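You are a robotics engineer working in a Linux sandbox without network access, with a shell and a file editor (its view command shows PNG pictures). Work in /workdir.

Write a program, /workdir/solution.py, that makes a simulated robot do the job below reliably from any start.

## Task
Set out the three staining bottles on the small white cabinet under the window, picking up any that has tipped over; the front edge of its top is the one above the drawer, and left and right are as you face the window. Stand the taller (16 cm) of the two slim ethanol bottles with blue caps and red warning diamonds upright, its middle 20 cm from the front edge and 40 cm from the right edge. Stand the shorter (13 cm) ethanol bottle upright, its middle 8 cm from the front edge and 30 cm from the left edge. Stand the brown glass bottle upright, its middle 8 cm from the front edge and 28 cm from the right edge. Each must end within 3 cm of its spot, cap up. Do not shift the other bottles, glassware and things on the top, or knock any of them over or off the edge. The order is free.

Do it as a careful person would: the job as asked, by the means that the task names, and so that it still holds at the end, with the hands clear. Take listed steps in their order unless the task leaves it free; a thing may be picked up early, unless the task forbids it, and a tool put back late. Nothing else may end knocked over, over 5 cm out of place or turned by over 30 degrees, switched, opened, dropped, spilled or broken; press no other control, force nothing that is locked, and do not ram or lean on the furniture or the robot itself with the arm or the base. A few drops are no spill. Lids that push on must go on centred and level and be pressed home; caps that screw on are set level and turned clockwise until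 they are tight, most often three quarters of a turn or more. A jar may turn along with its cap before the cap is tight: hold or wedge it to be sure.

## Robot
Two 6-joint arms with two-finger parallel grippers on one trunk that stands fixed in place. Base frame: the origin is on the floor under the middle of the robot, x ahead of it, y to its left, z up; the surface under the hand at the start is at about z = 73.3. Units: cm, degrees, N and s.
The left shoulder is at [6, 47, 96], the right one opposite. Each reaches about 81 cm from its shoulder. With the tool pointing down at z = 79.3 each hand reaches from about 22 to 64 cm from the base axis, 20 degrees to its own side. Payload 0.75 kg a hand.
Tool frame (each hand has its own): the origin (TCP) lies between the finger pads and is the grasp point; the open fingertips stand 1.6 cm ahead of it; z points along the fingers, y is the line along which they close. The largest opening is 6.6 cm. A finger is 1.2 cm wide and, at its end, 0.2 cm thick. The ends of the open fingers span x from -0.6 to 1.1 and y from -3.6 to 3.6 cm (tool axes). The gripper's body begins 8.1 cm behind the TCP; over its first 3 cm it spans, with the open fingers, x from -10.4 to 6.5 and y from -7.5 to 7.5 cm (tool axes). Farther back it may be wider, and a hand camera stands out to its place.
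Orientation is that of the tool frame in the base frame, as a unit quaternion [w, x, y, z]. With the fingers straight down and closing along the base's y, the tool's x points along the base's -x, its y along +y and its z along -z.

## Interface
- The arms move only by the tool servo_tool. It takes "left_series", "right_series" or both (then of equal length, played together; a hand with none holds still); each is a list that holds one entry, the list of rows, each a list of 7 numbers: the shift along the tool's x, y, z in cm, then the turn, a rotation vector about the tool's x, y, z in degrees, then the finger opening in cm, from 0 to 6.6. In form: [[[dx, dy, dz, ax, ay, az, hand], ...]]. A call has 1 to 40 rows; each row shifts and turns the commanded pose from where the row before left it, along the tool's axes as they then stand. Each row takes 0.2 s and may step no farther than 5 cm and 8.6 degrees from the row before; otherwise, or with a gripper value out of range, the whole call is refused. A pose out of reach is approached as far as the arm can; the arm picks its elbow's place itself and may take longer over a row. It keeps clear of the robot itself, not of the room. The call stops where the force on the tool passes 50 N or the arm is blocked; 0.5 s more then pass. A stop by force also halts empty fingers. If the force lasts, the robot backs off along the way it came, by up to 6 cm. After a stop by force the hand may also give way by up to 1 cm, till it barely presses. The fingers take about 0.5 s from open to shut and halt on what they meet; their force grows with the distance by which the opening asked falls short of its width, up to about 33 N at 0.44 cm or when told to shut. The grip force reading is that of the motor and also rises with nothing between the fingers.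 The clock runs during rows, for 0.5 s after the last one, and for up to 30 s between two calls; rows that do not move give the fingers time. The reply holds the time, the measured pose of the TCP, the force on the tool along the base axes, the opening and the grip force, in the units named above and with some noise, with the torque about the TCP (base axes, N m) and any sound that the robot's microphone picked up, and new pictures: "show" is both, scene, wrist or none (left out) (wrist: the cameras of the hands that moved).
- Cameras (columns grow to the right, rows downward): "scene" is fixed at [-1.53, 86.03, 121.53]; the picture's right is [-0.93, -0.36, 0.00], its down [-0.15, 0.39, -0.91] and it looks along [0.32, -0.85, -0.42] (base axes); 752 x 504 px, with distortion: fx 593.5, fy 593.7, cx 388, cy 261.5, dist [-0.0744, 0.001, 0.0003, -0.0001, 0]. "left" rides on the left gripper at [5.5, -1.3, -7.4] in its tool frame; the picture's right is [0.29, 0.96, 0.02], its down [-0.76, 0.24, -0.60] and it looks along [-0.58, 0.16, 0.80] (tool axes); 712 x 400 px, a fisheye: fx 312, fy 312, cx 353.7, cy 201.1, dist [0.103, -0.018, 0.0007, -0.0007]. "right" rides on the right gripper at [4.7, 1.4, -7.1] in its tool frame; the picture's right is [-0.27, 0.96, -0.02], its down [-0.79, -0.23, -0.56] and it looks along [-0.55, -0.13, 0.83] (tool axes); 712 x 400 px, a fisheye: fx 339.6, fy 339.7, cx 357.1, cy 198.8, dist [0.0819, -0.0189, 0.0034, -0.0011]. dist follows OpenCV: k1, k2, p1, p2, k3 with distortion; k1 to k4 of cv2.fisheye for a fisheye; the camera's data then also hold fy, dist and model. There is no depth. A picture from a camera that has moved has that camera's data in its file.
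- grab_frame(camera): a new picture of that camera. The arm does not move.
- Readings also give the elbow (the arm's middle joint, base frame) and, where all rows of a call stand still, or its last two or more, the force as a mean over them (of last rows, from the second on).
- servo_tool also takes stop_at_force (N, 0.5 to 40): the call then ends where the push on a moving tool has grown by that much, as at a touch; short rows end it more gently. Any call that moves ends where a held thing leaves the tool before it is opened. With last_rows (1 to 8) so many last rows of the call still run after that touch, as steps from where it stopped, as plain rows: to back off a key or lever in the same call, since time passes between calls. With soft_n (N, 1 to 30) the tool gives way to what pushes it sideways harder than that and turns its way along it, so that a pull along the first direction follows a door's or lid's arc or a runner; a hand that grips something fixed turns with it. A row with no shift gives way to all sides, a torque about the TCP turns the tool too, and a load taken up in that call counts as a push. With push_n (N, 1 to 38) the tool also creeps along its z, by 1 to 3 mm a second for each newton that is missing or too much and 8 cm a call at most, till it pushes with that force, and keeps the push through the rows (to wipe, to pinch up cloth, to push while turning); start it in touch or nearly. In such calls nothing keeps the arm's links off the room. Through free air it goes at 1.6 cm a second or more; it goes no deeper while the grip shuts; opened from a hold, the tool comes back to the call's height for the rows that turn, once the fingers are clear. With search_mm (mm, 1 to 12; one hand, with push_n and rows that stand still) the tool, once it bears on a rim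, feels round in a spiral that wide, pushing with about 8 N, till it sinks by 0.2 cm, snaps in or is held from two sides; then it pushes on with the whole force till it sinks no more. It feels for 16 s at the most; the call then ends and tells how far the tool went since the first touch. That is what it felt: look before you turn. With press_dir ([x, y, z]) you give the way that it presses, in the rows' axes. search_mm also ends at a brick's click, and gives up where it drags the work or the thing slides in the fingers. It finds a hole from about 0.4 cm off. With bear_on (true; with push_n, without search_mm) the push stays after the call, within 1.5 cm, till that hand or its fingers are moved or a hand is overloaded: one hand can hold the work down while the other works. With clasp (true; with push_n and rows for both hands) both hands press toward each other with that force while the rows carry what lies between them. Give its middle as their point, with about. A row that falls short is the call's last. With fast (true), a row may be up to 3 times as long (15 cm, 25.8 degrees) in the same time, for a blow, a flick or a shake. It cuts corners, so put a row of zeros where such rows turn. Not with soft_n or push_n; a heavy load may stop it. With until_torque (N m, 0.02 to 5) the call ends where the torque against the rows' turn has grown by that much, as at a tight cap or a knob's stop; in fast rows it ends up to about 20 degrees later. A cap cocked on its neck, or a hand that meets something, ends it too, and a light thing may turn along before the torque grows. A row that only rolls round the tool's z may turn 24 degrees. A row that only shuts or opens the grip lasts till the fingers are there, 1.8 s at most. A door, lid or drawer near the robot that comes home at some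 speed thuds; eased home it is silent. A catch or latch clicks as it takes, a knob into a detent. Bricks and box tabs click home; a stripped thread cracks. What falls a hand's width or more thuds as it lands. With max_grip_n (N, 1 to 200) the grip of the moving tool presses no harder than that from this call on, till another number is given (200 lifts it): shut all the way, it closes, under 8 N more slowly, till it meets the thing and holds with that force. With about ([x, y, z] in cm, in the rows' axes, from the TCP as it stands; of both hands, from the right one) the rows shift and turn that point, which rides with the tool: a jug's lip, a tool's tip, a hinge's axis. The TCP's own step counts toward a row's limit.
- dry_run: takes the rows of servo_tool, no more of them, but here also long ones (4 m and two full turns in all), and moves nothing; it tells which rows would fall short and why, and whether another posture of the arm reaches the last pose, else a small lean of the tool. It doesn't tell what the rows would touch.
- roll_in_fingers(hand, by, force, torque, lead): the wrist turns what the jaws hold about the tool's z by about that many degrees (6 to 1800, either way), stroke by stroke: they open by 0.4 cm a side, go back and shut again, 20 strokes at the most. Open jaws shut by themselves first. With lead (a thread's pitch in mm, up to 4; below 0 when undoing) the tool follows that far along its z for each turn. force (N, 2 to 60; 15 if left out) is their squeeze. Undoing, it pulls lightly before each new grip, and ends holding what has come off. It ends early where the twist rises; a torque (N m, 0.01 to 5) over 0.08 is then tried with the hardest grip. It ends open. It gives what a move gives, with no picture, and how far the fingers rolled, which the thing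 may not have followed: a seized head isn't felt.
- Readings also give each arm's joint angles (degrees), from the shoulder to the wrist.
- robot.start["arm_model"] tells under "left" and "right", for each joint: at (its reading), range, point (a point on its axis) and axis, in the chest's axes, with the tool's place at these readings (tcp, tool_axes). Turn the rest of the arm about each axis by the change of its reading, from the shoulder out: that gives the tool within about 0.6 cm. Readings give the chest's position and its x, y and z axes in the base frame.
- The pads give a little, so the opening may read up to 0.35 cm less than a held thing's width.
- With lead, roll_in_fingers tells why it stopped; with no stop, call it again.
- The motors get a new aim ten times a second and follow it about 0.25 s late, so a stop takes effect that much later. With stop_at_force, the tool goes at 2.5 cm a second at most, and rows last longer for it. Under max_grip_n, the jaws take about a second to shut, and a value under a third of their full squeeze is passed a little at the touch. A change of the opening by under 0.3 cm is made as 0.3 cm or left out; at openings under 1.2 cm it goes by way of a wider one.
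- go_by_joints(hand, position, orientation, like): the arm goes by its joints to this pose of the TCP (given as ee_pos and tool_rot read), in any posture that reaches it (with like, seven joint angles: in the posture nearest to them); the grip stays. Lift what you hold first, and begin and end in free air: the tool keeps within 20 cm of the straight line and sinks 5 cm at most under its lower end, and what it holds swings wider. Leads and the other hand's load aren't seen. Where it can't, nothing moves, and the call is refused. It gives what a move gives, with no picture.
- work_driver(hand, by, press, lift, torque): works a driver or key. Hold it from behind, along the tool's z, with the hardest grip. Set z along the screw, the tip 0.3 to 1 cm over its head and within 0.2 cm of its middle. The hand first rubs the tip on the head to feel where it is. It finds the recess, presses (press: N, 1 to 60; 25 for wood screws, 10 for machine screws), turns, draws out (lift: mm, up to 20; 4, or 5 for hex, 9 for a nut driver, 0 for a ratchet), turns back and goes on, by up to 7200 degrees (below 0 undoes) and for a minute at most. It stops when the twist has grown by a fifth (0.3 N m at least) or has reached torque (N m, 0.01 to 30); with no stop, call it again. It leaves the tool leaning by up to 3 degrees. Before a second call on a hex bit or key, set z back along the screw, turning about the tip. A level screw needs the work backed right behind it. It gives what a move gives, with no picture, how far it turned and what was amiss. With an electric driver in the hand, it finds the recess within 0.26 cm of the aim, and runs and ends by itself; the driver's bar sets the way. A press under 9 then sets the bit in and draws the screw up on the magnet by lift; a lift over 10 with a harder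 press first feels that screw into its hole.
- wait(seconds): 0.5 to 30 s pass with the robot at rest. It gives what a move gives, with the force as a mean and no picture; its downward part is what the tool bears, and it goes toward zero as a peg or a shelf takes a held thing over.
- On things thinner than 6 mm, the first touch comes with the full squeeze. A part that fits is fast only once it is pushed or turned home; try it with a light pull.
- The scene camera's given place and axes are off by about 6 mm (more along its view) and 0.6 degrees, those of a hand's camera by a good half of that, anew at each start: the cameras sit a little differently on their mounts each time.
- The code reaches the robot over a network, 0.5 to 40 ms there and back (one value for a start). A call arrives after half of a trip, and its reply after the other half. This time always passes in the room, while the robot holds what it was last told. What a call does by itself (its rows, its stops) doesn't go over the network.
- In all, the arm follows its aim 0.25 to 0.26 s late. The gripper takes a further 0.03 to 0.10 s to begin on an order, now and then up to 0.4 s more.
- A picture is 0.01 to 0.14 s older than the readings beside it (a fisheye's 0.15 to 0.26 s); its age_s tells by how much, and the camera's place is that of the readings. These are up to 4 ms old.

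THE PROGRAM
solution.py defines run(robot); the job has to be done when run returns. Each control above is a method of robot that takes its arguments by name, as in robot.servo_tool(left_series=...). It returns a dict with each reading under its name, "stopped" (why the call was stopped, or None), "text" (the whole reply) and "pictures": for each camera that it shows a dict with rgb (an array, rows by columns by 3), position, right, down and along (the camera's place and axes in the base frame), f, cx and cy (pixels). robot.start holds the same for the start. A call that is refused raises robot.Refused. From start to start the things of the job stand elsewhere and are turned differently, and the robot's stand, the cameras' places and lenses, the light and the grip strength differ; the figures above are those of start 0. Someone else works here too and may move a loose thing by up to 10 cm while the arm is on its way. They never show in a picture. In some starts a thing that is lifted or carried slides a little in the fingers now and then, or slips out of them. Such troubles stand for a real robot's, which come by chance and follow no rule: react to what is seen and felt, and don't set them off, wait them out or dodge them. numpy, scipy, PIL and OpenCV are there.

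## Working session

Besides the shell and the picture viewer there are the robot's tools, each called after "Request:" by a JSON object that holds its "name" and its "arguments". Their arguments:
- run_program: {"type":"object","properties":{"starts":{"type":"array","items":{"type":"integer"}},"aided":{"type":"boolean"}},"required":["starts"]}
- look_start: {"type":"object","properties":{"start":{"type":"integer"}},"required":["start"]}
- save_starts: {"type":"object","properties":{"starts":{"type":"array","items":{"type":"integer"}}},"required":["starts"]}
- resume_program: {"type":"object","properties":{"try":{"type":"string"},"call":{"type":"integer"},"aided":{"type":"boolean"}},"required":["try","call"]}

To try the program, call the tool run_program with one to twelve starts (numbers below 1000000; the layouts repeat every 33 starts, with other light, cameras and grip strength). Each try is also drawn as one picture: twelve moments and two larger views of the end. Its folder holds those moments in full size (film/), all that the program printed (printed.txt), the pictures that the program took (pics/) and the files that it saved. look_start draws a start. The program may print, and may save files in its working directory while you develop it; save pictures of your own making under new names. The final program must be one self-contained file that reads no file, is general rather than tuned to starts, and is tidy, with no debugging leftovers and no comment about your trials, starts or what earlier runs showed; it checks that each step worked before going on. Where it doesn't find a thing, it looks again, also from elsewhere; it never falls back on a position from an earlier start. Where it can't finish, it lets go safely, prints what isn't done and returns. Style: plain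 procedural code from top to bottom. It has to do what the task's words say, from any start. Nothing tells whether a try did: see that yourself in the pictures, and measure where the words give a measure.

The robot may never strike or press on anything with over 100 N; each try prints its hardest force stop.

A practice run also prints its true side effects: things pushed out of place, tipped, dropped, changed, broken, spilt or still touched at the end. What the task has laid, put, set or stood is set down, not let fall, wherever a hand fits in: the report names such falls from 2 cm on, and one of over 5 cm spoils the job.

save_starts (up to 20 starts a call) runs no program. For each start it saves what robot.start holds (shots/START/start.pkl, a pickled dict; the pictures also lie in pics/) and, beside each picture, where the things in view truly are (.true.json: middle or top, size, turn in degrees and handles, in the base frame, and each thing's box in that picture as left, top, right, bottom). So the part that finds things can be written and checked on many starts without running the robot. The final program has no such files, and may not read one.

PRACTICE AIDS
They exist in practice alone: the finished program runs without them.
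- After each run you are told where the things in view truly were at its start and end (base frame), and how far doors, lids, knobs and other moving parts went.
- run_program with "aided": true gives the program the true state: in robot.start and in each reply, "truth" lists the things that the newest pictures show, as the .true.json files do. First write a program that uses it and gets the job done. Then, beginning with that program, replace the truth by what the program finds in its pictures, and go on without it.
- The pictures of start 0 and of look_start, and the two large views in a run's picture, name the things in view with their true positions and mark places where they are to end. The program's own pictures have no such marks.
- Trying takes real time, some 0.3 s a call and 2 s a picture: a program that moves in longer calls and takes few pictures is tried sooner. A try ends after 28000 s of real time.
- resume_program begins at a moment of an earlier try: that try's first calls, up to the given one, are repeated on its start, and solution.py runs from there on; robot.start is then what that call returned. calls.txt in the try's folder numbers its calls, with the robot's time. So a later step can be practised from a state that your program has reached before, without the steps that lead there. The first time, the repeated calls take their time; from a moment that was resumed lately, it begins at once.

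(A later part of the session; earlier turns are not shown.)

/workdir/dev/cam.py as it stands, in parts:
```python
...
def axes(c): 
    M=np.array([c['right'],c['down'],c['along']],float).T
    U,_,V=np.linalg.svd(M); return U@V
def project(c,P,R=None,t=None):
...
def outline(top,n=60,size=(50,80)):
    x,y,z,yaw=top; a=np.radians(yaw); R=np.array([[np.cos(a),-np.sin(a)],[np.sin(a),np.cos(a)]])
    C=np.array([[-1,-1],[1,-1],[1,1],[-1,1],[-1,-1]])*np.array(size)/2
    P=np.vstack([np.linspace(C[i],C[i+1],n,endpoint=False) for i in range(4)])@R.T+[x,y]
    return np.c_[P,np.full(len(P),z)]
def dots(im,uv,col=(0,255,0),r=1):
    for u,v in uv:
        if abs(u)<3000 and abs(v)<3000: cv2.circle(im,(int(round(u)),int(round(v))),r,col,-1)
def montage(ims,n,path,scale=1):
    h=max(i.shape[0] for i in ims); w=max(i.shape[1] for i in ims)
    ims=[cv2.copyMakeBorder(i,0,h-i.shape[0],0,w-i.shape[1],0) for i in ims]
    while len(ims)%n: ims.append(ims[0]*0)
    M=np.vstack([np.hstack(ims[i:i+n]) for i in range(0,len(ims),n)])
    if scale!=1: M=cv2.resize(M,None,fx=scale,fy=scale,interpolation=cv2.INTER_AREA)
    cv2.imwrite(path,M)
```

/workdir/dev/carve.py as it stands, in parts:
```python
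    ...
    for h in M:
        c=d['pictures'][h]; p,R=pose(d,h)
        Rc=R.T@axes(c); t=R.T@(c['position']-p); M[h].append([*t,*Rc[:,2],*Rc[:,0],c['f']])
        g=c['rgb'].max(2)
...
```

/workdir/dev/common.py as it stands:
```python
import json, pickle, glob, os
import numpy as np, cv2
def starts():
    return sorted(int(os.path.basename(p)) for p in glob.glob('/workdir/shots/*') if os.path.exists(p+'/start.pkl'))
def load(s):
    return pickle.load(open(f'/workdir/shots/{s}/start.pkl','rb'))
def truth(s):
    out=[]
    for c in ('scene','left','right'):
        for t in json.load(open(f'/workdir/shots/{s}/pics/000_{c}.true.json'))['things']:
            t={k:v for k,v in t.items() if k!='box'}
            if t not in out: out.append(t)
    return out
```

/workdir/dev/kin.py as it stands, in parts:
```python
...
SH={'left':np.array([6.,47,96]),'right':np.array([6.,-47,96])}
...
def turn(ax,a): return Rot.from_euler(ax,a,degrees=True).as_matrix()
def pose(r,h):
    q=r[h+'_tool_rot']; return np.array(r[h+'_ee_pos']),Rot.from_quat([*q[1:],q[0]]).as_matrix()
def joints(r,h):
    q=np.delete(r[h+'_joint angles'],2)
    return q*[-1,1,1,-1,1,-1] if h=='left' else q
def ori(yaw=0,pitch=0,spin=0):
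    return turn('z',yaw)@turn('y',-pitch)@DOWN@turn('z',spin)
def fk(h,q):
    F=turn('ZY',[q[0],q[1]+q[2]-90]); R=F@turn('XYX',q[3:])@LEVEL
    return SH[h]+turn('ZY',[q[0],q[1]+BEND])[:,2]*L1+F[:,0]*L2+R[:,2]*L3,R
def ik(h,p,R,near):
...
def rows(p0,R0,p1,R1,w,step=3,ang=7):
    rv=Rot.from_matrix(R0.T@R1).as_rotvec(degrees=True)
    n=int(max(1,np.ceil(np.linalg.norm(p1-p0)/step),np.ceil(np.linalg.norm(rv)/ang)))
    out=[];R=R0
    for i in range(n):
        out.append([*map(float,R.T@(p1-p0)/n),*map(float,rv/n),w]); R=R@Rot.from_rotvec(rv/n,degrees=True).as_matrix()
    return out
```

View /workdir/view/a.jpg

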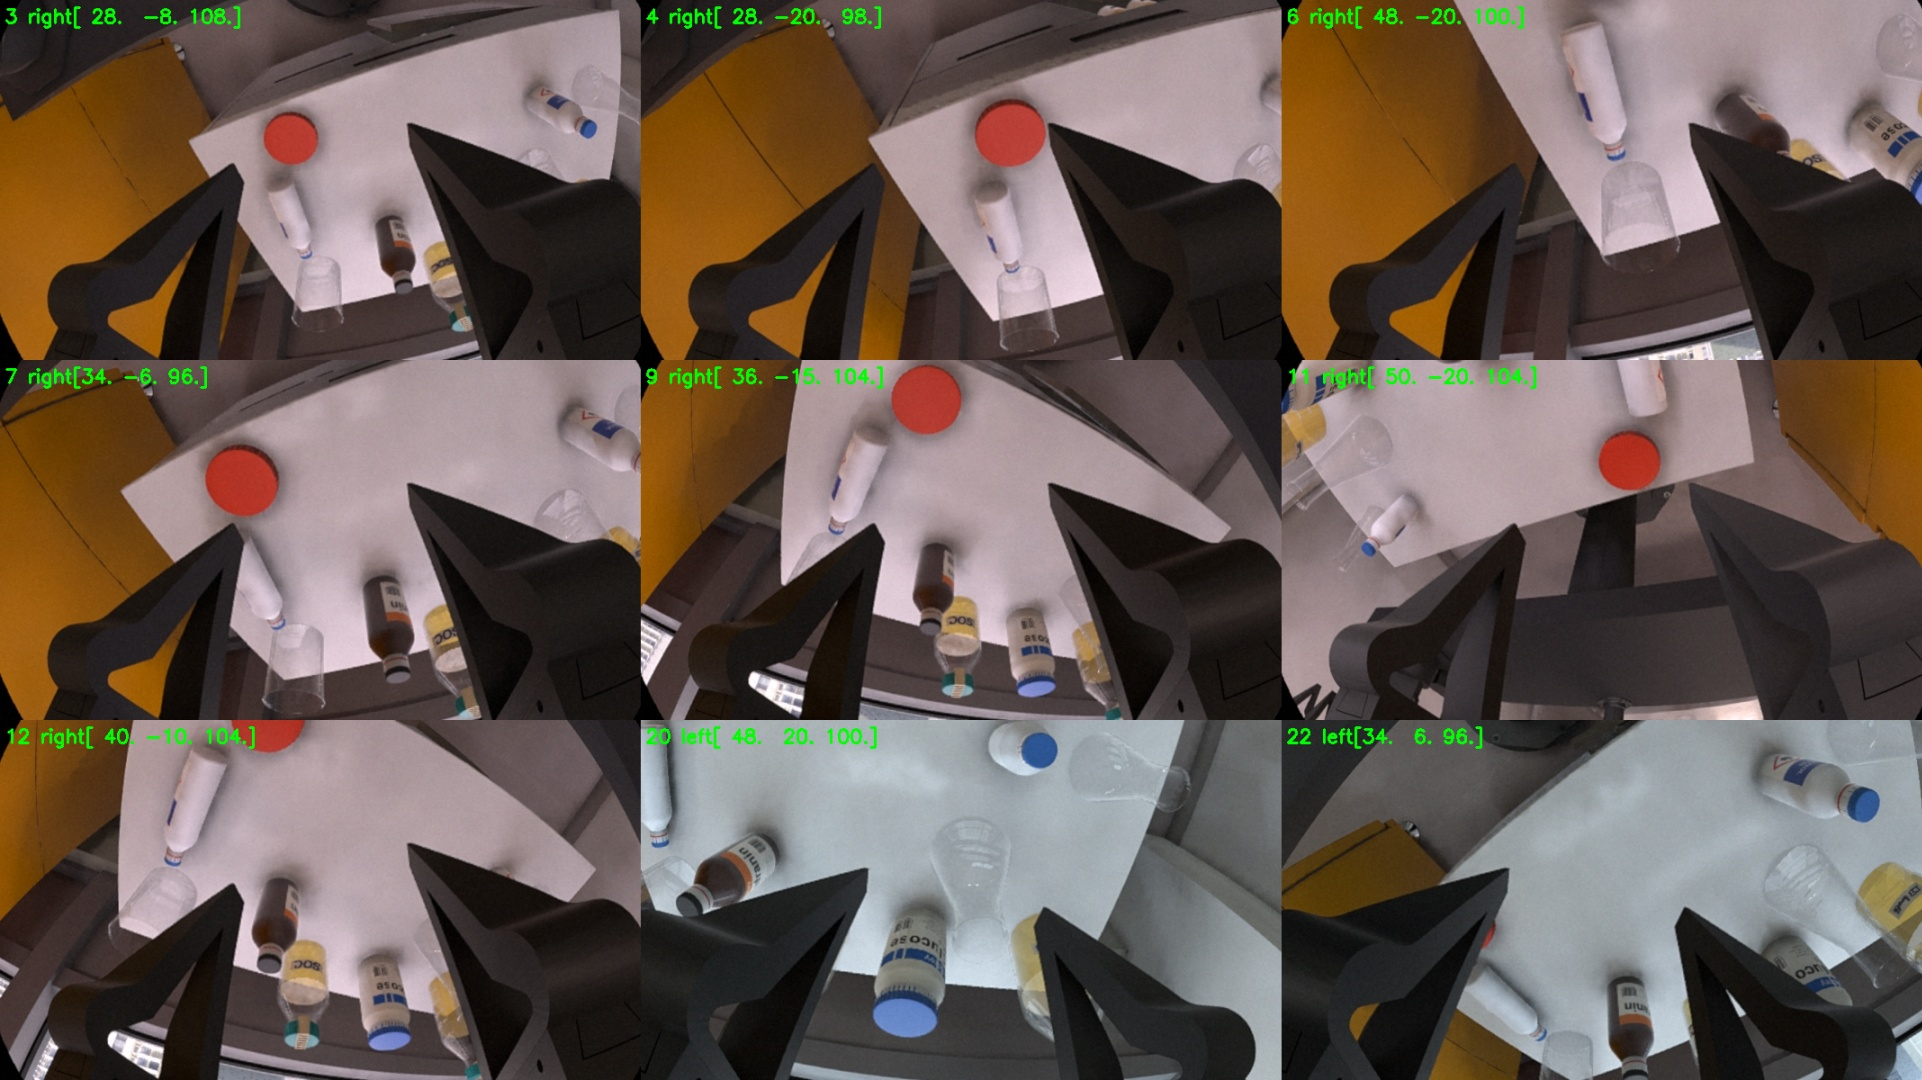

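```bash
cd /workdir/dev; cat > reg.py <<'EOF'
from common import *; from cam import *; from kin import *
from scipy.optimize import least_squares
import sys, itertools
np.set_printoptions(precision=2,suppress=True,linewidth=200)
def finger_mask(c,p,R,w):
    m=np.zeros(c['rgb'].shape[:2],np.uint8)
    S=np.array([(1.7,-.7,.8,0,.4),(-3.2,-1.4,1.4,0,2.5),(-3.5,-1.6,1.6,0,3.6),(-4.5,-1.8,1.8,0,4.4),(-6.5,-2.2,2.2,-.2,4.4),(-9,-2.5,2.5,-2,4.4)])
    for sg in (1,-1):
        for a,b in zip(S[:-1],S[1:]):
            Q=np.linspace(a,b,4)
            for i in range(3):
                P=np.array([(x,sg*(w/2+y),s[0]) for s in Q[i:i+2] for x in s[1:3] for y in s[3:5]])
                cv2.fillConvexPoly(m,cv2.convexHull(project(c,P@R.T+p).astype(np.int32)),1)
    return m
def samp(im,uv): return cv2.remap(im,uv[...,0].astype('f4'),uv[...,1].astype('f4'),cv2.INTER_LINEAR,borderMode=cv2.BORDER_CONSTANT,borderValue=0)
def corrected(c,p,x):
    D=Rot.from_rotvec(x[3:],degrees=True).as_matrix()
    return D@axes(c),p+x[:3]+D@(c['position']-p)
def edges(c,ok,g,top,Rc,t,span):
    P=outline(top,60); T=np.roll(P,-1,0)-P; P=P+T/2
    uv=project(c,P,Rc,t); d=project(c,P+T*.1,Rc,t)-uv; d/=np.linalg.norm(d,axis=1)[:,None]
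    n=np.c_[-d[:,1],d[:,0]]
    s=np.arange(-span-4,span+5)
    U=uv[:,None]+n[:,None]*s[None,:,None]
    G=samp(g,U); O=samp(ok,U)>0.99
    D=(G[:,3:-5]-G[:,5:-3])*(O[:,:-8]&O[:,8:])*(G[:,:-8]>-.35)*(G[:,:-8]-G[:,8:]>0.08)
    D=D*np.exp(-.5*(s[4:-4]/span)**2*2)
    k=D.argmax(1); i=np.arange(len(k)); v=(D[i,k]>0.05)&(k>0)&(k<D.shape[1]-1)
    k=np.clip(k,1,D.shape[1]-2); a,b,cc=D[i,k-1],D[i,k],D[i,k+1]
    off=s[4:-4][k]+.5*(a-cc)/(a-2*b+cc-1e-9)
    return P[v],(uv+n*off[:,None])[v],n[v]
def blob(c,ok,Rc,t,P,kind):
    uv=project(c,P,Rc,t); f=c['rgb'].astype('f4')+8
    m=((f[...,0]>2*f[...,1]) if kind=='r' else (f[...,2]>1.7*f[...,0])&(f[...,1]>1.25*f[...,0]))
    return m
def register(r,h,top):
    c=r['pictures'][h]; p,R=pose(r,h)
    ok=(1-cv2.dilate(finger_mask(c,p,R,r[h+'_width']),np.ones((25,25),np.uint8))).astype('f4')
    yy,xx=np.mgrid[:400,:712]; ok*=np.hypot(xx-c['cx'],yy-c['cy'])<1.15*c['f']
    w=cv2.GaussianBlur(c['rgb'].min(2).astype('f4'),(0,0),.8)
    inner=outline(top,30,(40,70)); U=project(c,inner)[None]; lev=np.percentile(samp(w,U)[samp(ok,U)>.9],70)
    g=w/lev-1
    x=np.zeros(6)
    for span in (30,20,10,5,3):
        P,uv,n=edges(c,ok,g,top,*corrected(c,p,x),span)
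        def f(x): 
            e=((project(c,P,*corrected(c,p,x))-uv)*n).sum(1); s=span/6
            return np.r_[np.sign(e)*np.sqrt(np.log1p((e/s)**2))*min(s,1),x/[1,1,1,5,5,5]]
        o=least_squares(f,x); x=o.x
    return x,np.sqrt(np.diag(np.linalg.inv(o.jac.T@o.jac))),(P,uv,n),ok
if __name__=='__main__':
  out={}
  for run,top in (('005_start1',(53.7,3.1,72.8,0)),('005_start2',(56.2,7.7,72.2,6)),('005_start16',(56.6,.3,73.3,1)),('004_start0',(53,6,73.3,5.7))):
    L=pickle.load(open(f'../runs/{run}/log.pkl','rb')); ims=[]; obs=[]
    for r in L:
        for h in ('left','right'):
            if h in r['pictures'] and ('cmd' not in r or r['cmd'][0]==h):
                try: x,sd,(P,uv,n),ok=register(r,h,top)
                except Exception as e: continue
                c=r['pictures'][h]; im=c['rgb'][:,:,::-1].copy(); im[ok==0,2]+=40
                e=((project(c,P,*corrected(c,pose(r,h)[0],x))-uv)*n).sum(1)
                dots(im,project(c,outline(top),*corrected(c,pose(r,h)[0],x))); dots(im,uv,(0,0,255)); ims.append(im)
                obs.append((h,{k:v for k,v in c.items() if k!='rgb'},pose(r,h),joints(r,h),P,uv,n,x))
                if run=='005_start2': print(h[0],pose(r,h)[0],joints(r,h).round(),x,len(P),np.std(e).round(2))
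    out[run]=(top,obs)
    if run=='005_start2': montage(ims[2:26:3]+ims[:1],3,'../view/a.jpg',0.7)
  pickle.dump(out,open('/tmp/obs.pkl','wb'))
EOF
python3 reg.py 2>&1 | grep -v Warn
```

```text
l [39.75 25.86 98.56] [-32.   9.  92.  -0.  79. -32.] [-0.04 -0.08 -0.15 -0.47  1.49  0.6 ] 42 0.24
r [34.16 -9.31 98.19] [53. 24. 72.  0. 85. 53.] [-0.08  0.17 -0.42  2.67  1.2   0.31] 80 0.15
r [ 35.89 -19.94 107.1 ] [42. 10. 76.  0. 96. 42.] [ 0.02  0.52 -0.4   3.09  0.82  0.81] 91 0.15
r [ 32.79 -20.2  108.38] [ 41.  10.  74.   8. 105.  42.] [ 0.11  0.45 -0.42  3.39  0.69  0.7 ] 130 0.09
r [ 27.96  -8.48 108.18] [ 58.  20.  59.   4. 104.  59.] [ 0.01  0.13 -0.22  2.84  1.62  1.09] 154 0.18
r [ 27.81 -19.78  97.67] [ 51.   1. 105.   0.  75.  51.] [ 0.04  0.4  -0.41  2.66  1.04 -0.25] 107 0.24
r [ 39.64 -19.89 100.21] [39. 15. 82.  0. 83. 39.] [-0.02  0.43 -0.33  3.12  0.57  0.21] 82 0.45
r [ 47.85 -19.8  100.35] [33. 29. 58.  0. 92. 33.] [ 0.32 -0.97  0.64  6.17  1.34  0.31] 75 0.58
r [33.89 -5.99 96.59] [56. 29. 66.  0. 85. 56.] [-0.04  0.12 -0.38  2.52  1.28  0.31] 78 0.22
r [34.   -5.93 96.48] [56. 29. 67. -0. 84. 11.] [-0.07  0.13 -0.22  2.41  1.52  0.14] 106 0.31
r [ 36.06 -14.43 103.26] [47. 17. 72. -0. 91.  2.] [-0.01  0.3  -0.26  2.85  1.22  0.54] 104 0.29
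r [ 44.71 -20.09 104.18] [ 35.  23.  61.   0.  95. -55.] [ 0.4  -0.46 -0.37  3.65  0.8   1.22] 92 0.52
r [ 49.88 -19.95 104.21] [  31.   36.   40.    1.  104. -148.] [ 0.57  0.06 -0.15  3.22  0.31  1.23] 91 0.49
r [ 40.14  -9.95 102.84] [ 47.  33.  48.   0. 100.   2.] [ 0.06  0.08 -0.29  2.87  1.28  0.99] 106 0.31
r [ 40.09  -9.96 102.93] [ 47.  33.  48.   0. 101.  92.] [-0.01  0.29 -0.51  2.75  0.83  1.23] 62 0.3
r [ 36.13 -19.67 107.48] [42. 10. 74.  0. 96. 42.] [-0.03  0.42 -0.5   3.15  0.72  0.69] 90 0.15
l [ 35.76  20.16 108.13] [-42.   8.  76.   0.  96. -42.] [ 0.14  0.27 -0.16 -0.53  1.7   0.02] 97 0.28
l [ 32.74  20.11 108.22] [-41.  10.  74.  -8. 105. -42.] [ 0.52 -0.08  0.17 -0.46  1.95 -0.06] 108 0.31
l [ 27.95   8.24 107.96] [-59.  20.  59.  -4. 104. -59.] [ 0.42  0.09 -0.    0.3   1.75 -0.16] 123 0.22
l [27.85 19.89 97.74] [-51.   1. 105.   0.  75. -51.] [ 0.09  0.06 -0.18  0.18  1.43  0.56] 84 0.3
l [ 39.6   20.04 100.41] [-39.  14.  82.   0.  84. -39.] [ 0.37  1.72  0.75 -3.2   2.01  0.83] 59 0.5
l [ 47.83  20.25 100.29] [-33.  29.  60.  -0.  92. -32.] [-0.42 -0.11  0.08 -0.52  1.44  0.22] 53 0.13
l [33.8   6.41 96.44] [-56.  28.  68.   0.  83. -56.] [ 0.35  0.11 -0.02  0.22  1.74  0.39] 118 0.26
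l [34.    6.12 96.16] [-56.  29.  67.   0.  84. -11.] [ 0.27  0.28 -0.27  0.17  1.27  0.27] 70 0.41
l [ 36.35  14.75 103.08] [-47.  17.  72.   0.  91.  -2.] [ 0.42  0.45  0.1  -0.22  1.82  0.1 ] 111 0.39
l [ 44.95  20.1  104.09] [-35.  24.  61.   0.  96.  55.] [ 0.18 -0.22 -0.39 -0.54  1.1   0.15] 95 0.19
l [ 49.86  19.92 104.09] [-32.  36.  40.  -0. 104. 147.] [ 0.65  0.08 -0.05 -0.82  1.2  -0.14] 97 0.2
l [ 40.25  10.05 102.92] [-47.  33.  47.   0. 101.  -2.] [ 0.65  0.34  0.23 -0.11  2.11 -0.  ] 110 0.33
l [ 40.16   9.94 102.76] [-47.  33.  48.   0. 101. -92.] [ 0.15  0.25 -0.37 -0.14  1.59 -0.08] 75 0.14
l [ 36.13  19.75 107.44] [-42.  10.  74.   0.  97. -42.] [ 0.14  0.21 -0.1  -0.53  1.69 -0.01] 98 0.39
```

View /workdir/view/a.jpg

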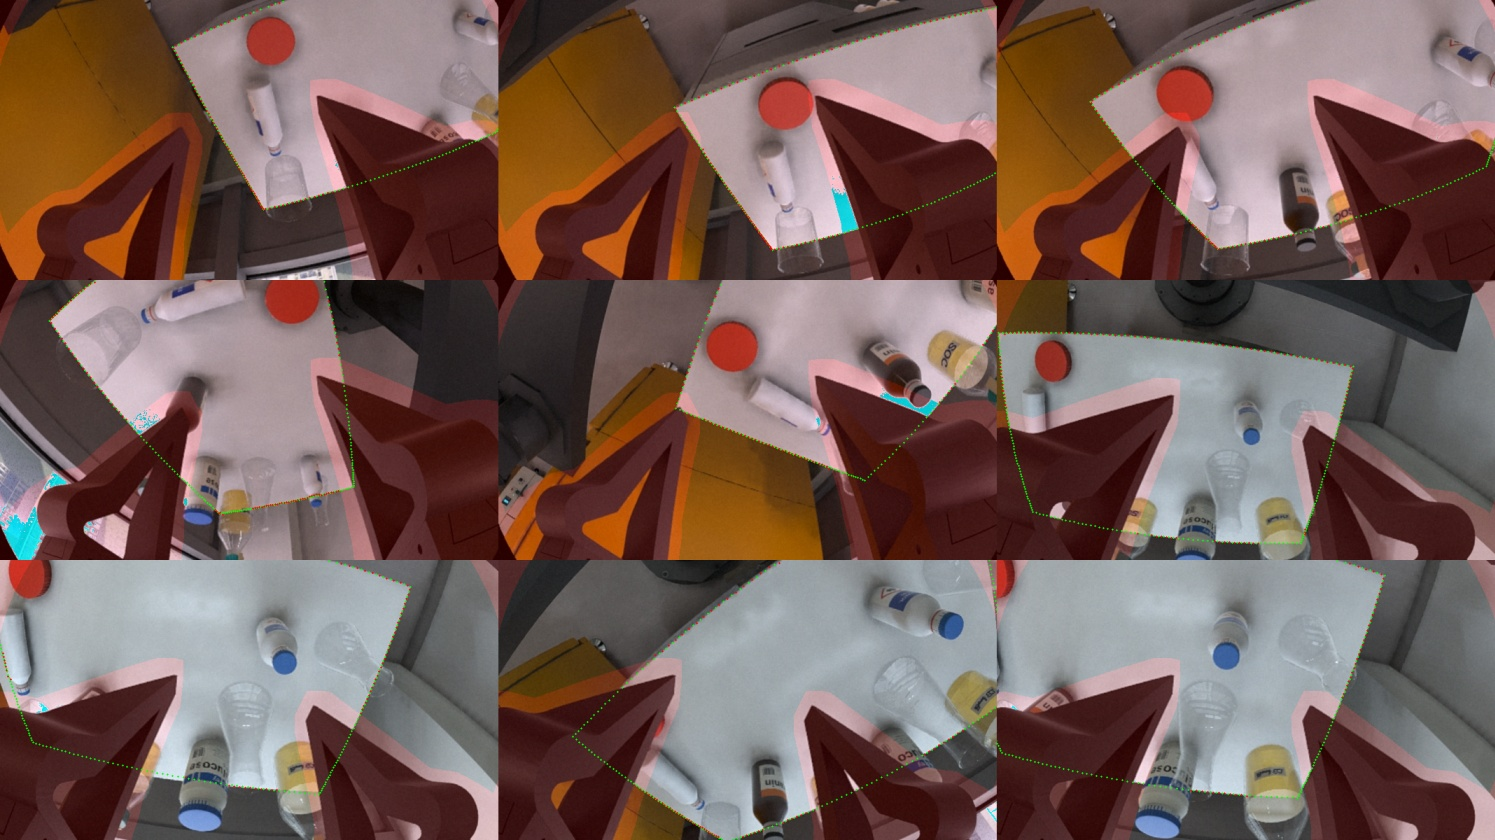

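```bash
cd /workdir/dev; cat > errfit.py <<'EOF'
from common import *; from cam import *; from kin import *
from scipy.optimize import least_squares
np.set_printoptions(precision=2,suppress=True,linewidth=220)
O=pickle.load(open('/tmp/obs.pkl','rb'))
def rv(x): return Rot.from_rotvec(x,degrees=True).as_matrix()
def campose(h,c,pR,q,x):
    p,R=pR; Rm=R.T@axes(c); tm=R.T@(c['position']-p)
    p0,R0=fk(h,q); p1,R1=fk(h,q+x[:6])
    Rt=rv(x[15:18])@R1@R0.T@R; pt=p+p1-p0+x[6:9]
    pt=SH[h]+rv(x[18:21])@(pt-SH[h]); Rt=rv(x[18:21])@Rt
    return Rt@rv(x[12:15])@Rm,pt+Rt@(tm+x[9:12])
models={'joint+cam':[3]*6+[.05]*3+[.4]*3+[.4]*3+[1e-3]*6,
 'joint+base+cam':[3]*6+[1.5]*3+[.4]*3+[.4]*3+[1e-3]*6,
 'joint+tool':[3]*6+[.05]*3+[2]*3+[.4]*3+[1e-3]*6,
 'const+cam':[.3]+[1e-3]*5+[1]*3+[.4]*3+[.4]*3+[4]*3+[1e-3]*3,
 'all':[3]*6+[1.5]*3+[1]*3+[1]*3+[2]*3+[1]*3}
for run,(top,obs) in O.items():
  for h in ('right','left'):
    ob=[o for o in obs if o[0]==h and len(o[4])>40]
    med=np.median([o[7] for o in ob],0); ob=[o for o in ob if abs(o[7]-med)[3:].max()<1.8]
    for name,sd in models.items():
        sd=np.array(sd)
        def res(x): return [((project(c,P[::2],*campose(h,c,pR,q,x))-uv[::2])*n[::2]).sum(1) for _,c,pR,q,P,uv,n,_ in ob]
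        o=least_squares(lambda z:np.r_[np.concatenate(res(z*sd))/3,z],np.zeros(21))
        x=o.x*sd; e=np.concatenate(res(x))
        print(run[-7:],h[0],name.ljust(15),'rms %.2f'%np.sqrt(np.mean(e**2)),x[sd>.06])
EOF
python3 errfit.py
```

```text
_start1 r joint+cam       rms 0.63 [-0.14  1.05 -1.02 -0.53  0.15  0.79 -0.39  0.31 -0.37  0.24 -0.38 -0.02]
_start1 r joint+base+cam  rms 0.51 [-0.09  0.48 -0.32 -0.52  0.25  0.81  0.48  0.38  0.04 -0.22  0.15 -0.32  0.04 -0.46 -0.01]
_start1 r joint+tool      rms 0.63 [-0.12  1.08 -0.92 -0.54  0.03  0.78 -0.43  0.32 -0.48  0.24 -0.34  0.01]
_start1 r const+cam       rms 0.66 [-0.2   0.45  0.23 -0.24 -0.35  0.18 -0.29  0.07 -0.42  0.09 -0.55 -0.24 -0.6 ]
_start1 r all             rms 0.45 [-0.11  1.07 -0.86 -0.53  0.59  0.39  0.23  0.19 -0.28 -0.35  0.11 -0.55  0.01 -0.33  0.    0.11 -0.38 -0.34  0.34 -0.09 -0.01]
_start1 l joint+cam       rms 0.69 [-1.22  0.21 -0.33  2.67 -2.24  1.61  0.17  0.13 -0.22 -0.02  0.09  0.01]
_start1 l joint+base+cam  rms 0.59 [-0.71  0.65 -0.92  2.74 -2.11  2.07 -0.58 -0.33 -0.12  0.08  0.11 -0.39 -0.12  0.13  0.02]
_start1 l joint+tool      rms 0.69 [-1.21  0.28 -0.33  2.66 -2.29  1.61  0.19  0.14 -0.28 -0.02  0.07  0.03]
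_start1 l const+cam       rms 2.32 [ 0.74 -0.15 -0.93 -0.69 -0.04  0.6  -0.84  0.55  0.27  0.31  0.24 -3.81 -3.31]
_start1 l all             rms 0.54 [-0.39  0.98 -1.36  2.69 -1.86  1.66 -0.81 -0.32 -0.48  0.05  0.1  -0.71 -0.17  0.19  0.16  0.15 -0.34 -0.57 -0.32  0.22 -0.04]
_start2 r joint+cam       rms 0.61 [-1.15  0.97 -0.51  3.02 -1.2  -1.51  0.33  0.32 -0.5   0.21 -0.17 -0.04]
_start2 r joint+base+cam  rms 0.51 [-0.73  0.51  0.28  3.07 -1.39 -1.13  0.65 -0.05  0.54  0.43  0.3  -0.07  0.08 -0.23 -0.04]
_start2 r joint+tool      rms 0.60 [-1.16  1.11 -0.52  3.04 -1.28 -1.55  0.36  0.33 -0.63  0.22 -0.19 -0.03]
_start2 r const+cam       rms 1.55 [ 1.37  1.22 -0.47 -0.31  0.41  0.32 -0.18  0.23 -0.01 -0.82  2.94  1.35 -1.61]
_start2 r all             rms 0.44 [-0.72  1.36 -0.3   3.17 -0.95 -1.53  0.42 -0.26  0.18  0.32  0.18 -0.21 -0.03 -0.09 -0.18  0.22 -0.34 -0.46  0.33 -0.51 -0.08]
_start2 l joint+cam       rms 0.76 [ 1.16  0.99 -0.91 -1.48  0.8   0.84  0.12 -0.2  -0.26 -0.36  0.14  0.02]
_start2 l joint+base+cam  rms 0.55 [ 0.73  0.13  0.13 -1.47  0.91  0.48  0.86 -0.34 -0.16  0.36 -0.05 -0.33 -0.15  0.01 -0.  ]
_start2 l joint+tool      rms 0.76 [ 1.18  1.05 -0.9  -1.49  0.75  0.87  0.14 -0.22 -0.32 -0.38  0.13  0.  ]
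_start2 l const+cam       rms 1.39 [-0.1   0.8  -0.06 -0.14  0.35 -0.25 -0.17 -0.44  0.03  0.23 -0.31  1.91  0.61]
_start2 l all             rms 0.47 [ 0.76  1.05 -0.35 -1.44  1.03  0.54  0.56 -0.14 -0.47  0.29 -0.05 -0.58 -0.16  0.1   0.03 -0.02 -0.17 -0.05 -0.53 -0.37  0.09]
start16 r joint+cam       rms 1.57 [ 0.15  0.9  -1.48 -1.26  1.53  2.41 -0.7   0.42 -0.62 -0.23  0.42  0.  ]
start16 r joint+base+cam  rms 1.46 [ 0.73 -0.44 -0.41 -1.25  1.97  2.87  1.03  0.24 -0.58 -0.49  0.24 -0.72 -0.51  0.3   0.03]
start16 r joint+tool      rms 1.57 [ 0.19  0.91 -1.3  -1.27  1.34  2.41 -0.76  0.44 -0.77 -0.23  0.47  0.05]
start16 r const+cam       rms 1.95 [-0.39  0.49  0.36  0.28 -0.46  0.49 -0.53 -0.25  0.08  0.9  -1.83  0.3  -1.08]
start16 r all             rms 1.35 [ 0.73  0.18 -0.88 -1.75  1.9   2.71  0.83  0.1  -0.67 -0.49  0.4  -0.92 -0.31  0.3   0.31 -0.24 -0.    0.02  0.83  0.5   0.1 ]
start16 l joint+cam       rms 0.98 [ 0.73  2.07 -2.26  0.12  2.58  2.92 -0.33 -0.03 -0.37 -0.24  0.2   0.07]
start16 l joint+base+cam  rms 0.65 [-0.02  0.6  -0.71  0.04  2.85  2.29  1.37 -0.26 -0.27 -0.01  0.11 -0.3   0.04 -0.01  0.03]
start16 l joint+tool      rms 0.98 [ 0.7   2.08 -2.15  0.13  2.47  2.91 -0.36 -0.03 -0.46 -0.24  0.24  0.06]
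start16 l const+cam       rms 1.79 [ 0.1   0.91 -0.14  0.15 -0.22 -0.02 -0.08 -0.25  0.09  0.77  2.    2.12 -1.63]
start16 l all             rms 0.60 [-0.18  0.89 -0.97  0.26  3.23  2.41  1.32 -0.07 -0.65 -0.06  0.14 -0.56  0.04  0.08  0.24 -0.44 -0.18  0.47 -0.12 -0.12 -0.02]
_start0 r joint+cam       rms 0.89 [-0.64  0.4  -0.12  1.92 -1.08  1.92  0.11 -0.06 -0.35 -0.17 -0.27  0.06]
_start0 r joint+base+cam  rms 0.85 [-0.53  0.27  0.29  1.91 -1.2   2.05  0.27  0.11  0.27  0.2  -0.06 -0.22 -0.17 -0.36  0.06]
_start0 r joint+tool      rms 0.88 [-0.64  0.54 -0.23  1.92 -1.06  1.94  0.12 -0.08 -0.45 -0.2  -0.25  0.05]
_start0 r const+cam       rms 1.21 [ 0.25  0.62  0.33 -1.26  0.39 -0.06 -1.41 -0.13 -0.47  1.25  2.03  0.87 -1.54]
_start0 r all             rms 0.77 [-0.71  1.22  0.38  1.8  -1.59  1.95  0.1   0.19  0.22  0.25 -0.12 -0.39 -0.27 -0.34  0.3  -0.12  0.16  0.43  0.68 -0.56 -0.09]
_start0 l joint+cam       rms 0.66 [ 1.34  0.37 -0.72 -3.16 -0.05  1.06 -0.1   0.04  0.06  0.07  0.06  0.02]
_start0 l joint+base+cam  rms 0.65 [ 1.12  0.27 -0.49 -3.17 -0.12  0.84  0.24  0.04  0.05 -0.06  0.06  0.06  0.1   0.04  0.01]
_start0 l joint+tool      rms 0.66 [ 1.31  0.29 -0.66 -3.16 -0.06  1.04 -0.13  0.06  0.09  0.07  0.08  0.02]
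_start0 l const+cam       rms 1.66 [-0.28  0.63  0.05 -1.4   0.36 -0.08 -1.36 -0.23 -0.2   0.31 -2.9   1.67  1.06]
_start0 l all             rms 0.58 [ 0.87  0.71 -0.3  -3.   -0.43  0.43  0.28  0.4   0.43 -0.06 -0.15  0.25 -0.    0.13  0.06  0.01 -0.34 -0.16 -0.59  0.13  0.1 ]
```

```bash
cd /workdir
cat dev/kin.py > solution.py; cat >> solution.py <<'EOF'
def run(robot):
    log=[robot.start]
    try: job(robot,log)
    finally: pickle.dump(log,open('log.pkl','wb'))
def job(robot,log):
    cmd={h:pose(robot.start,h) for h in ('left','right')}
    W={'left':6.6,'right':6.6}
    def path(h,keys,w=None,show=None,step=2.5,ang=6,still=0,tag='',**kw):
        if w is not None: W[h]=w
        p0,R0=pose(log[-1],h); R0=cmd[h][1]; lead=cmd[h][0]-p0; q=joints(log[-1],h); q=ik(h,p0,R0,q) if ik(h,p0,R0,q) is not None else q; rr=[]
        for p1,R1 in keys:
            p1=np.array(p1,float); rv=Rot.from_matrix(R0.T@R1).as_rotvec(degrees=True)
            n=int(max(1,np.ceil(np.linalg.norm(p1-p0)/step),np.ceil(np.linalg.norm(rv)/ang)))
            for i in range(1,n+1):
                p=p0+(p1-p0)*i/n; R=R0@Rot.from_rotvec(rv*i/n,degrees=True).as_matrix()
                q1=ik(h,p,R,q)
                if q1 is None: raise Exception('reach %s'%p)
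                k=np.sum((p-SH[h])[:2]**2)/52**2
                lead[2]=np.clip(lead[2]-1.5*(q1[1]-q[1]),min(lead[2],-.5*k),max(lead[2],1.5*k)); q=q1
                rr+=rows(*cmd[h],p+lead,R,W[h],4.9,8.5); cmd[h]=(p+lead,R)
            p0,R0=p1,R1
        rr+=[[0,0,0,0,0,0,W[h]]]*still
        for i in range(0,len(rr),40):
            a={h+'_series':[rr[i:i+40]],**kw}
            if show and i+40>=len(rr): a['show']=show
            r=robot.servo_tool(**a); r['cmd']=(h,*cmd[h]); r['tag']=tag; r['aim']=p0; log.append(r)
        return r
    def go(h,p,R,**kw): return path(h,[(p,R)],**kw)
    def things(n): return sorted([t for t in log[-1]['truth'] if t['name']==n],key=lambda t:-t['size'][-1])
    go('left',[30,28,106],ori(-20),show='both',tag='survey')
    for h,s in (('right',1),('left',-1)):
        for (x,y,z),(a,b) in [([27,-6,107],(5,-5)),([38,-14,103],(40,0)),([47,-24,103],(85,0)),([30,-28,106],(20,0))]:
            go(h,[x,y*s,z],ori(a*s,b),show='wrist' if y!=-28 or s==1 else 'both',tag='survey')
    top=[t for r in log for t in r['truth'] if 'top' in t][0]
    Z=top['top'][2]; up=np.array([0,0,1.])
    def spot(u,v): return np.array(top['top'])+turn('z',top['yaw']+90)@[u-25,v-40,0]
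    for name,h,goal,get in (('tall','right',spot(20,40),lambda:things('ethanol bottle')[0]),('brown','right',spot(8,28),lambda:things('reagent bottle')[0]),('short','left',spot(8,50),lambda:things('ethanol bottle')[-1])):
        for attempt in range(3):
            t=get(); c=np.array(t['centre']); H=t['size'][2]
            if t['tilt']>45:
                yaw=(t['yaw']+180)%180-90; R=ori(yaw,0); g=c+turn('z',yaw)@[1.5,0,0]; gh=H/2+1.5
            else:
                d=c-SH[h]; yaw=np.degrees(np.arctan2(d[1],d[0])) if name=='brown' else 0
                R=ori(yaw,42 if name=='brown' else 0); g=c+up*(H/2-1.3); gh=H-1.3
            go(h,g-R[:,2]*12+up*(8 if t['tilt']>45 else 0),R,tag=name+' far')
            go(h,g-R[:,2]*9,R,tag=name+' mid')
            go(h,g-R[:,2]*6,R,tag=name+' pre',show='both')
            if np.linalg.norm(np.array(get()['centre'])-c)>0.5: continue
            go(h,g,R,tag=name+' at',step=1.5); go(h,g,R,tag=name+' at2')
            if np.linalg.norm(np.array(get()['centre'])-c)<1.5: break
        path(h,[],w=0,still=4,tag=name+' shut',show='both')
        go(h,g+up*2.5,R,tag=name+' lift',step=1); go(h,g+up*2.5,R,tag=name+' lift2',step=1)
        if t['tilt']>45:
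            for a0 in (0,30,60):
                keys=[(np.r_[g[:2],Z+2+gh*np.sin(np.radians(a))+2.3*np.cos(np.radians(a))]+[0,a/9,0],ori(yaw*(1-a/90)+a/9,a)) for a in range(a0+5,a0+31,5)]
                path(h,keys,tag=name+' tip',show='both'); R=keys[-1][1]
        p=pose(log[-1],h)[0]; e=goal+up*(gh+2); e[2]=max(e[2],p[2])
        if name=='brown': R=ori(yaw+10,42)
        for f in (.33,.66,1): go(h,p+(e-p)*f,R,tag=name+' carry',step=1.5,show='both' if f==1 else None)
        o='left' if h=='right' else 'right'
        log[-1]['pictures'].update(robot.grab_frame(camera=o)['pictures'])
        go(h,goal+up*(gh+1),R,tag=name+' low',step=1,show='scene')
        for i in range(10):
            z=pose(log[-1],h)[0][2]
            go(h,np.r_[goal[:2],z-.5],R,tag=name+' down')
            if z-pose(log[-1],h)[0][2]<.12: break
        path(h,[],w=6.6,still=3,tag=name+' open')
        p=pose(log[-1],h)[0]
        go(h,p-R[:,2]*7+up*1,R,tag=name+' back',step=1.5)
        go(h,np.r_[(p-R[:,2]*9)[:2],Z+26],R if name!='tall' else ori(10,0),tag=name+' clear',show='both')
        if name!='tall': go(h,[30,-28 if h=='right' else 28,106],ori(20 if h=='right' else -20),tag='park',show='both')
EOF
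cat > dev/show.py <<'EOF'
import sys,pickle,numpy as np
sys.path.insert(0,'/workdir/dev')
from kin import *
np.set_printoptions(precision=1,suppress=True,linewidth=220)
L=pickle.load(open(sys.argv[1]+'/log.pkl','rb'))
for r in L[1:]:
    if r['tag'] in('survey','park') or (len(sys.argv)>2 and sys.argv[2] not in r['tag']): continue
    h=r['cmd'][0]; p,R=pose(r,h); n=r['tag'].split()[0]
    T=sorted([t for t in r['truth'] if t['name']==('reagent bottle' if n=='brown' else 'ethanol bottle')],key=lambda t:-t['size'][2])
    t=T[-1 if n=='short' else 0] if T else None
    print(r['clock'],r['tag'],p,'e',p-r['aim'],'F',np.array(r[h+'_wrist_force']).round(),'w',r[h+'_width'],t and t['centre'],t and t['tilt'],t and t['foot_top_z'][0],r['stopped'] or '',*[v for k,v in r.items() if 'sound' in k or 'hear' in k])
EOF
```

```text
(no output)
```

Request:
{"name": "run_program", "arguments": {"starts": [0,5,16,7], "aided": true}}

```text
start 0: the program crashed; ended at 44 s after 28 calls; force stops 0; side effects: none; picture: runs/006_start0/film.png
truly, at the start (base frame, cm): ethanol bottle middle [49.9, -18.5, 75.6], turned -84.0 degrees; window cabinet top top [53.0, 6.0, 73.3], turned -84.0 degrees; ethanol bottle middle [37.7, 22.8, 79.9], turned -72.0 degrees; reagent bottle middle [60.2, -10.3, 81.1], turned 64.0 degrees; powder jar cap middle [36.1, -19.7, 74.2], turned -39.0 degrees; conical flask middle [50.4, 18.2, 82.5], turned -56.0 degrees; conical flask middle [37.1, 34.5, 80.6], turned -84.0 degrees; powder jar middle [65.8, 18.3, 81.5], turned -99.0 degrees; media bottle middle [69.9, 4.0, 82.3], turned -115.0 degrees; media bottle middle [62.9, 37.1, 84.7], turned -64.0 degrees
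truly, at the end (base frame, cm): ethanol bottle middle [48.0, 4.9, 81.4], turned -85.0 degrees; window cabinet top top [53.0, 6.0, 73.3], turned -84.0 degrees; ethanol bottle middle [37.7, 22.8, 79.9], turned -72.0 degrees; reagent bottle middle [60.2, -10.3, 81.1], turned 64.0 degrees; conical flask middle [50.4, 18.2, 82.5], turned -56.0 degrees; powder jar cap middle [36.1, -19.7, 74.2], turned -39.0 degrees; window cabinet drawer middle [43.4, 5.0, 57.6], slid to 0.0 (shut 0.0, open 38.0); media bottle middle [69.9, 4.0, 82.3], turned -115.0 degrees; powder jar middle [65.8, 18.3, 81.5], turned -99.0 degrees; conical flask middle [37.1, 34.5, 80.6], turned -84.0 degrees; media bottle middle [62.9, 37.1, 84.7], turned -64.0 degrees; glass beaker middle [72.9, -23.2, 79.7], turned -48.0 degrees
truly, parts that move: window cabinet drawer slides from 0 (shut) to 380 (open) mm: 0 at the start, 0 to 0 on the way, 0 at the end
Traceback (most recent call last):
  File "solution.py", line 37, in run
    try: job(robot,log)
         ~~~^^^^^^^^^^^
  File "solution.py", line 104, in job
    go(h,np.r_[(p-R[:,2]*9)[:2],Z+26],R if name!='tall' else ori(10,0),tag=name+' clear',show='both')
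    ~~^^^^^^^^^^^^^^^^^^^^^^^^^^^^^^^^^^^^^^^^^^^^^^^^^^^^^^^^^^^^^^^^^^^^^^^^^^^^^^^^^^^^^^^^^^^^^^^
  File "solution.py", line 62, in go
    def go(h,p,R,**kw): return path(h,[(p,R)],**kw)
                               ~~~~^^^^^^^^^^^^^^^^
  File "solution.py", line 51, in path
    if q1 is None: raise Exception('reach %s'%p)
                   ^^^^^^^^^^^^^^^^^^^^^^^^^^^^^
Exception: reach [39.52538418  4.04773312 96.276     ]

start 5: the program crashed; ended at 33 s after 19 calls; force stops 0; side effects: dropper2 tipped; dropper2 was dropped, not set down; picture: runs/006_start5/film.png
truly, at the start (base frame, cm): ethanol bottle middle [41.5, -24.1, 83.2], turned -85.0 degrees; window cabinet top top [57.8, -0.2, 73.7], turned -92.0 degrees; ethanol bottle middle [45.5, 18.4, 80.0], turned -11.0 degrees; reagent bottle middle [63.9, -19.3, 81.1], turned -91.0 degrees; powder jar cap middle [38.1, -22.7, 74.6], turned -132.0 degrees; conical flask middle [52.4, 31.7, 81.0], turned -33.0 degrees; conical flask middle [60.3, 17.1, 82.9], turned -122.0 degrees; glass beaker middle [64.3, -31.6, 80.1], turned -62.0 degrees; media bottle middle [71.5, 27.9, 85.1], turned -83.0 degrees; tip box middle [35.6, 1.0, 57.2], turned -93.0 degrees
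truly, at the end (base frame, cm): ethanol bottle middle [52.7, -21.4, 75.8], turned -85.0 degrees; window cabinet top top [57.8, -0.2, 73.7], turned -92.0 degrees; ethanol bottle middle [45.5, 18.4, 80.0], turned -11.0 degrees; reagent bottle middle [63.9, -19.3, 81.1], turned -91.0 degrees; powder jar cap middle [38.1, -22.7, 74.6], turned -132.0 degrees; media bottle middle [74.6, -3.6, 82.7], turned -106.0 degrees; glass beaker middle [64.3, -31.6, 80.1], turned -62.0 degrees; conical flask middle [60.3, 17.1, 82.9], turned -122.0 degrees; powder jar middle [76.2, 8.2, 81.7], turned -55.0 degrees; conical flask middle [52.4, 31.7, 81.0], turned -33.0 degrees; window cabinet drawer middle [41.0, 0.4, 58.0], slid to 7.21 (shut 0.0, open 38.0); tip box middle [35.6, 1.0, 57.2], turned -93.0 degrees; wrapped label tape roll middle [33.8, -12.8, 54.8], turned -95.0 degrees; wrapped label tape roll middle [33.6, -21.8, 54.8], turned -95.0 degrees; media bottle middle [71.5, 27.9, 85.1], turned -83.0 degrees
truly, parts that move: window cabinet drawer slides from 0 (shut) to 380 (open) mm: 72.1 at the start, 72.1 to 72.1 on the way, 72.1 at the end
Traceback (most recent call last):
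  File "solution.py", line 37, in run
    try: job(robot,log)
         ~~~^^^^^^^^^^^
  File "solution.py", line 93, in job
    for f in (.33,.66,1): go(h,p+(e-p)*f,R,tag=name+' carry',step=1.5,show='both' if f==1 else None)
                          ~~^^^^^^^^^^^^^^^^^^^^^^^^^^^^^^^^^^^^^^^^^^^^^^^^^^^^^^^^^^^^^^^^^^^^^^^^
  File "solution.py", line 62, in go
    def go(h,p,R,**kw): return path(h,[(p,R)],**kw)
                               ~~~~^^^^^^^^^^^^^^^^
  File "solution.py", line 51, in path
    if q1 is None: raise Exception('reach %s'%p)
                   ^^^^^^^^^^^^^^^^^^^^^^^^^^^^^
Exception: reach [49.45757798 -7.19507179 91.9       ]

start 16: the program crashed; ended at 45 s after 29 calls; force stops 0; side effects: none; picture: runs/006_start16/film.png
truly, at the start (base frame, cm): ethanol bottle middle [51.5, -23.4, 75.5], turned -88.0 degrees; window cabinet top top [56.6, 0.3, 73.3], turned -89.0 degrees; ethanol bottle middle [41.7, 20.0, 79.9], turned 6.0 degrees; reagent bottle middle [61.3, -15.2, 81.0], turned 128.0 degrees; powder jar cap middle [37.5, -24.4, 74.2], turned -115.0 degrees; conical flask middle [56.0, 21.3, 82.4], turned -63.0 degrees; conical flask middle [46.0, 35.2, 80.5], turned -56.0 degrees; glass beaker middle [70.3, -31.5, 79.6], turned -118.0 degrees; media bottle middle [69.1, 30.5, 84.6], turned -69.0 degrees; tip box middle [36.4, 0.3, 56.7], turned -89.0 degrees; window cabinet drawer middle [41.8, 0.1, 57.6], slid to 5.15 (shut 0.0, open 38.0)
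truly, at the end (base frame, cm): ethanol bottle middle [51.4, 1.7, 81.4], turned -87.0 degrees; window cabinet top top [56.6, 0.3, 73.3], turned -89.0 degrees; ethanol bottle middle [41.7, 20.0, 79.9], turned 6.0 degrees; reagent bottle middle [61.3, -15.2, 81.0], turned 128.0 degrees; conical flask middle [56.0, 21.3, 82.4], turned -63.0 degrees; window cabinet drawer middle [41.8, 0.1, 57.6], slid to 5.15 (shut 0.0, open 38.0); powder jar cap middle [37.5, -24.4, 74.2], turned -115.0 degrees; tip box middle [36.4, 0.3, 56.7], turned -89.0 degrees; media bottle middle [73.5, -2.2, 82.3], turned -58.0 degrees; powder jar middle [75.3, 9.9, 80.5], turned -139.0 degrees; conical flask middle [46.0, 35.2, 80.5], turned -56.0 degrees; wrapped label tape roll middle [35.4, -13.5, 54.4], turned -92.0 degrees; wrapped label tape roll middle [33.0, 13.0, 54.4], turned 75.0 degrees; wrapped label tape roll middle [34.8, 21.8, 54.4], turned -72.0 degrees; wrapped label tape roll middle [35.6, -24.3, 54.4], turned -123.0 degrees; media bottle middle [69.1, 30.5, 84.6], turned -69.0 degrees
truly, parts that move: window cabinet drawer slides from 0 (shut) to 380 (open) mm: 51.5 at the start, 51.5 to 51.5 on the way, 51.5 at the end
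Traceback (most recent call last):
  File "solution.py", line 37, in run
    try: job(robot,log)
         ~~~^^^^^^^^^^^
  File "solution.py", line 104, in job
    go(h,np.r_[(p-R[:,2]*9)[:2],Z+26],R if name!='tall' else ori(10,0),tag=name+' clear',show='both')
    ~~^^^^^^^^^^^^^^^^^^^^^^^^^^^^^^^^^^^^^^^^^^^^^^^^^^^^^^^^^^^^^^^^^^^^^^^^^^^^^^^^^^^^^^^^^^^^^^^
  File "solution.py", line 62, in go
    def go(h,p,R,**kw): return path(h,[(p,R)],**kw)
                               ~~~~^^^^^^^^^^^^^^^^
  File "solution.py", line 51, in path
    if q1 is None: raise Exception('reach %s'%p)
                   ^^^^^^^^^^^^^^^^^^^^^^^^^^^^^
Exception: reach [42.97828154 -1.09131136 98.21266667]

start 7: the program crashed; ended at 30 s after 18 calls; force stops 0; side effects: dropper2 is still touched; picture: runs/006_start7/film.png
truly, at the start (base frame, cm): ethanol bottle middle [39.3, -19.7, 83.9], turned -76.0 degrees; window cabinet top top [55.0, 3.3, 73.5], turned -91.0 degrees; ethanol bottle middle [40.9, 19.1, 80.5], turned -34.0 degrees; reagent bottle middle [58.7, -13.9, 80.8], turned 95.0 degrees; powder jar cap middle [35.8, -19.4, 74.4], turned -115.0 degrees; conical flask middle [42.3, 33.4, 80.7], turned -91.0 degrees; glass beaker middle [62.2, -26.7, 79.8], turned -127.0 degrees; conical flask middle [56.4, 19.2, 82.6], turned -73.0 degrees; powder jar middle [69.1, 14.1, 81.5], turned -106.0 degrees; media bottle middle [72.0, 0.1, 82.4], turned -80.0 degrees
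truly, at the end (base frame, cm): ethanol bottle middle [42.9, -11.1, 85.8], turned -77.0 degrees; window cabinet top top [55.0, 3.3, 73.5], turned -91.0 degrees; ethanol bottle middle [40.9, 19.1, 80.5], turned -34.0 degrees; reagent bottle middle [58.7, -13.9, 80.8], turned 95.0 degrees; powder jar cap middle [35.8, -19.0, 74.4], turned -116.0 degrees; glass beaker middle [62.2, -26.7, 79.8], turned -127.0 degrees; conical flask middle [42.3, 33.4, 80.7], turned -91.0 degrees; media bottle middle [72.0, 0.1, 82.4], turned -80.0 degrees; conical flask middle [56.4, 19.2, 82.6], turned -73.0 degrees; powder jar middle [69.1, 14.1, 81.5], turned -106.0 degrees; window cabinet drawer middle [45.4, 3.4, 57.8], slid to 0.0 (shut 0.0, open 38.0)
truly, parts that move: window cabinet drawer slides from 0 (shut) to 380 (open) mm: 0 at the start, 0 to 0 on the way, 0 at the end
Traceback (most recent call last):
  File "solution.py", line 37, in run
    try: job(robot,log)
         ~~~^^^^^^^^^^^
  File "solution.py", line 93, in job
    for f in (.33,.66,1): go(h,p+(e-p)*f,R,tag=name+' carry',step=1.5,show='both' if f==1 else None)
                          ~~^^^^^^^^^^^^^^^^^^^^^^^^^^^^^^^^^^^^^^^^^^^^^^^^^^^^^^^^^^^^^^^^^^^^^^^^
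  File "solution.py", line 62, in go
    def go(h,p,R,**kw): return path(h,[(p,R)],**kw)
                               ~~~~^^^^^^^^^^^^^^^^
  File "solution.py", line 51, in path
    if q1 is None: raise Exception('reach %s'%p)
                   ^^^^^^^^^^^^^^^^^^^^^^^^^^^^^
Exception: reach [46.32850261 -4.44200706 93.61      ]
```

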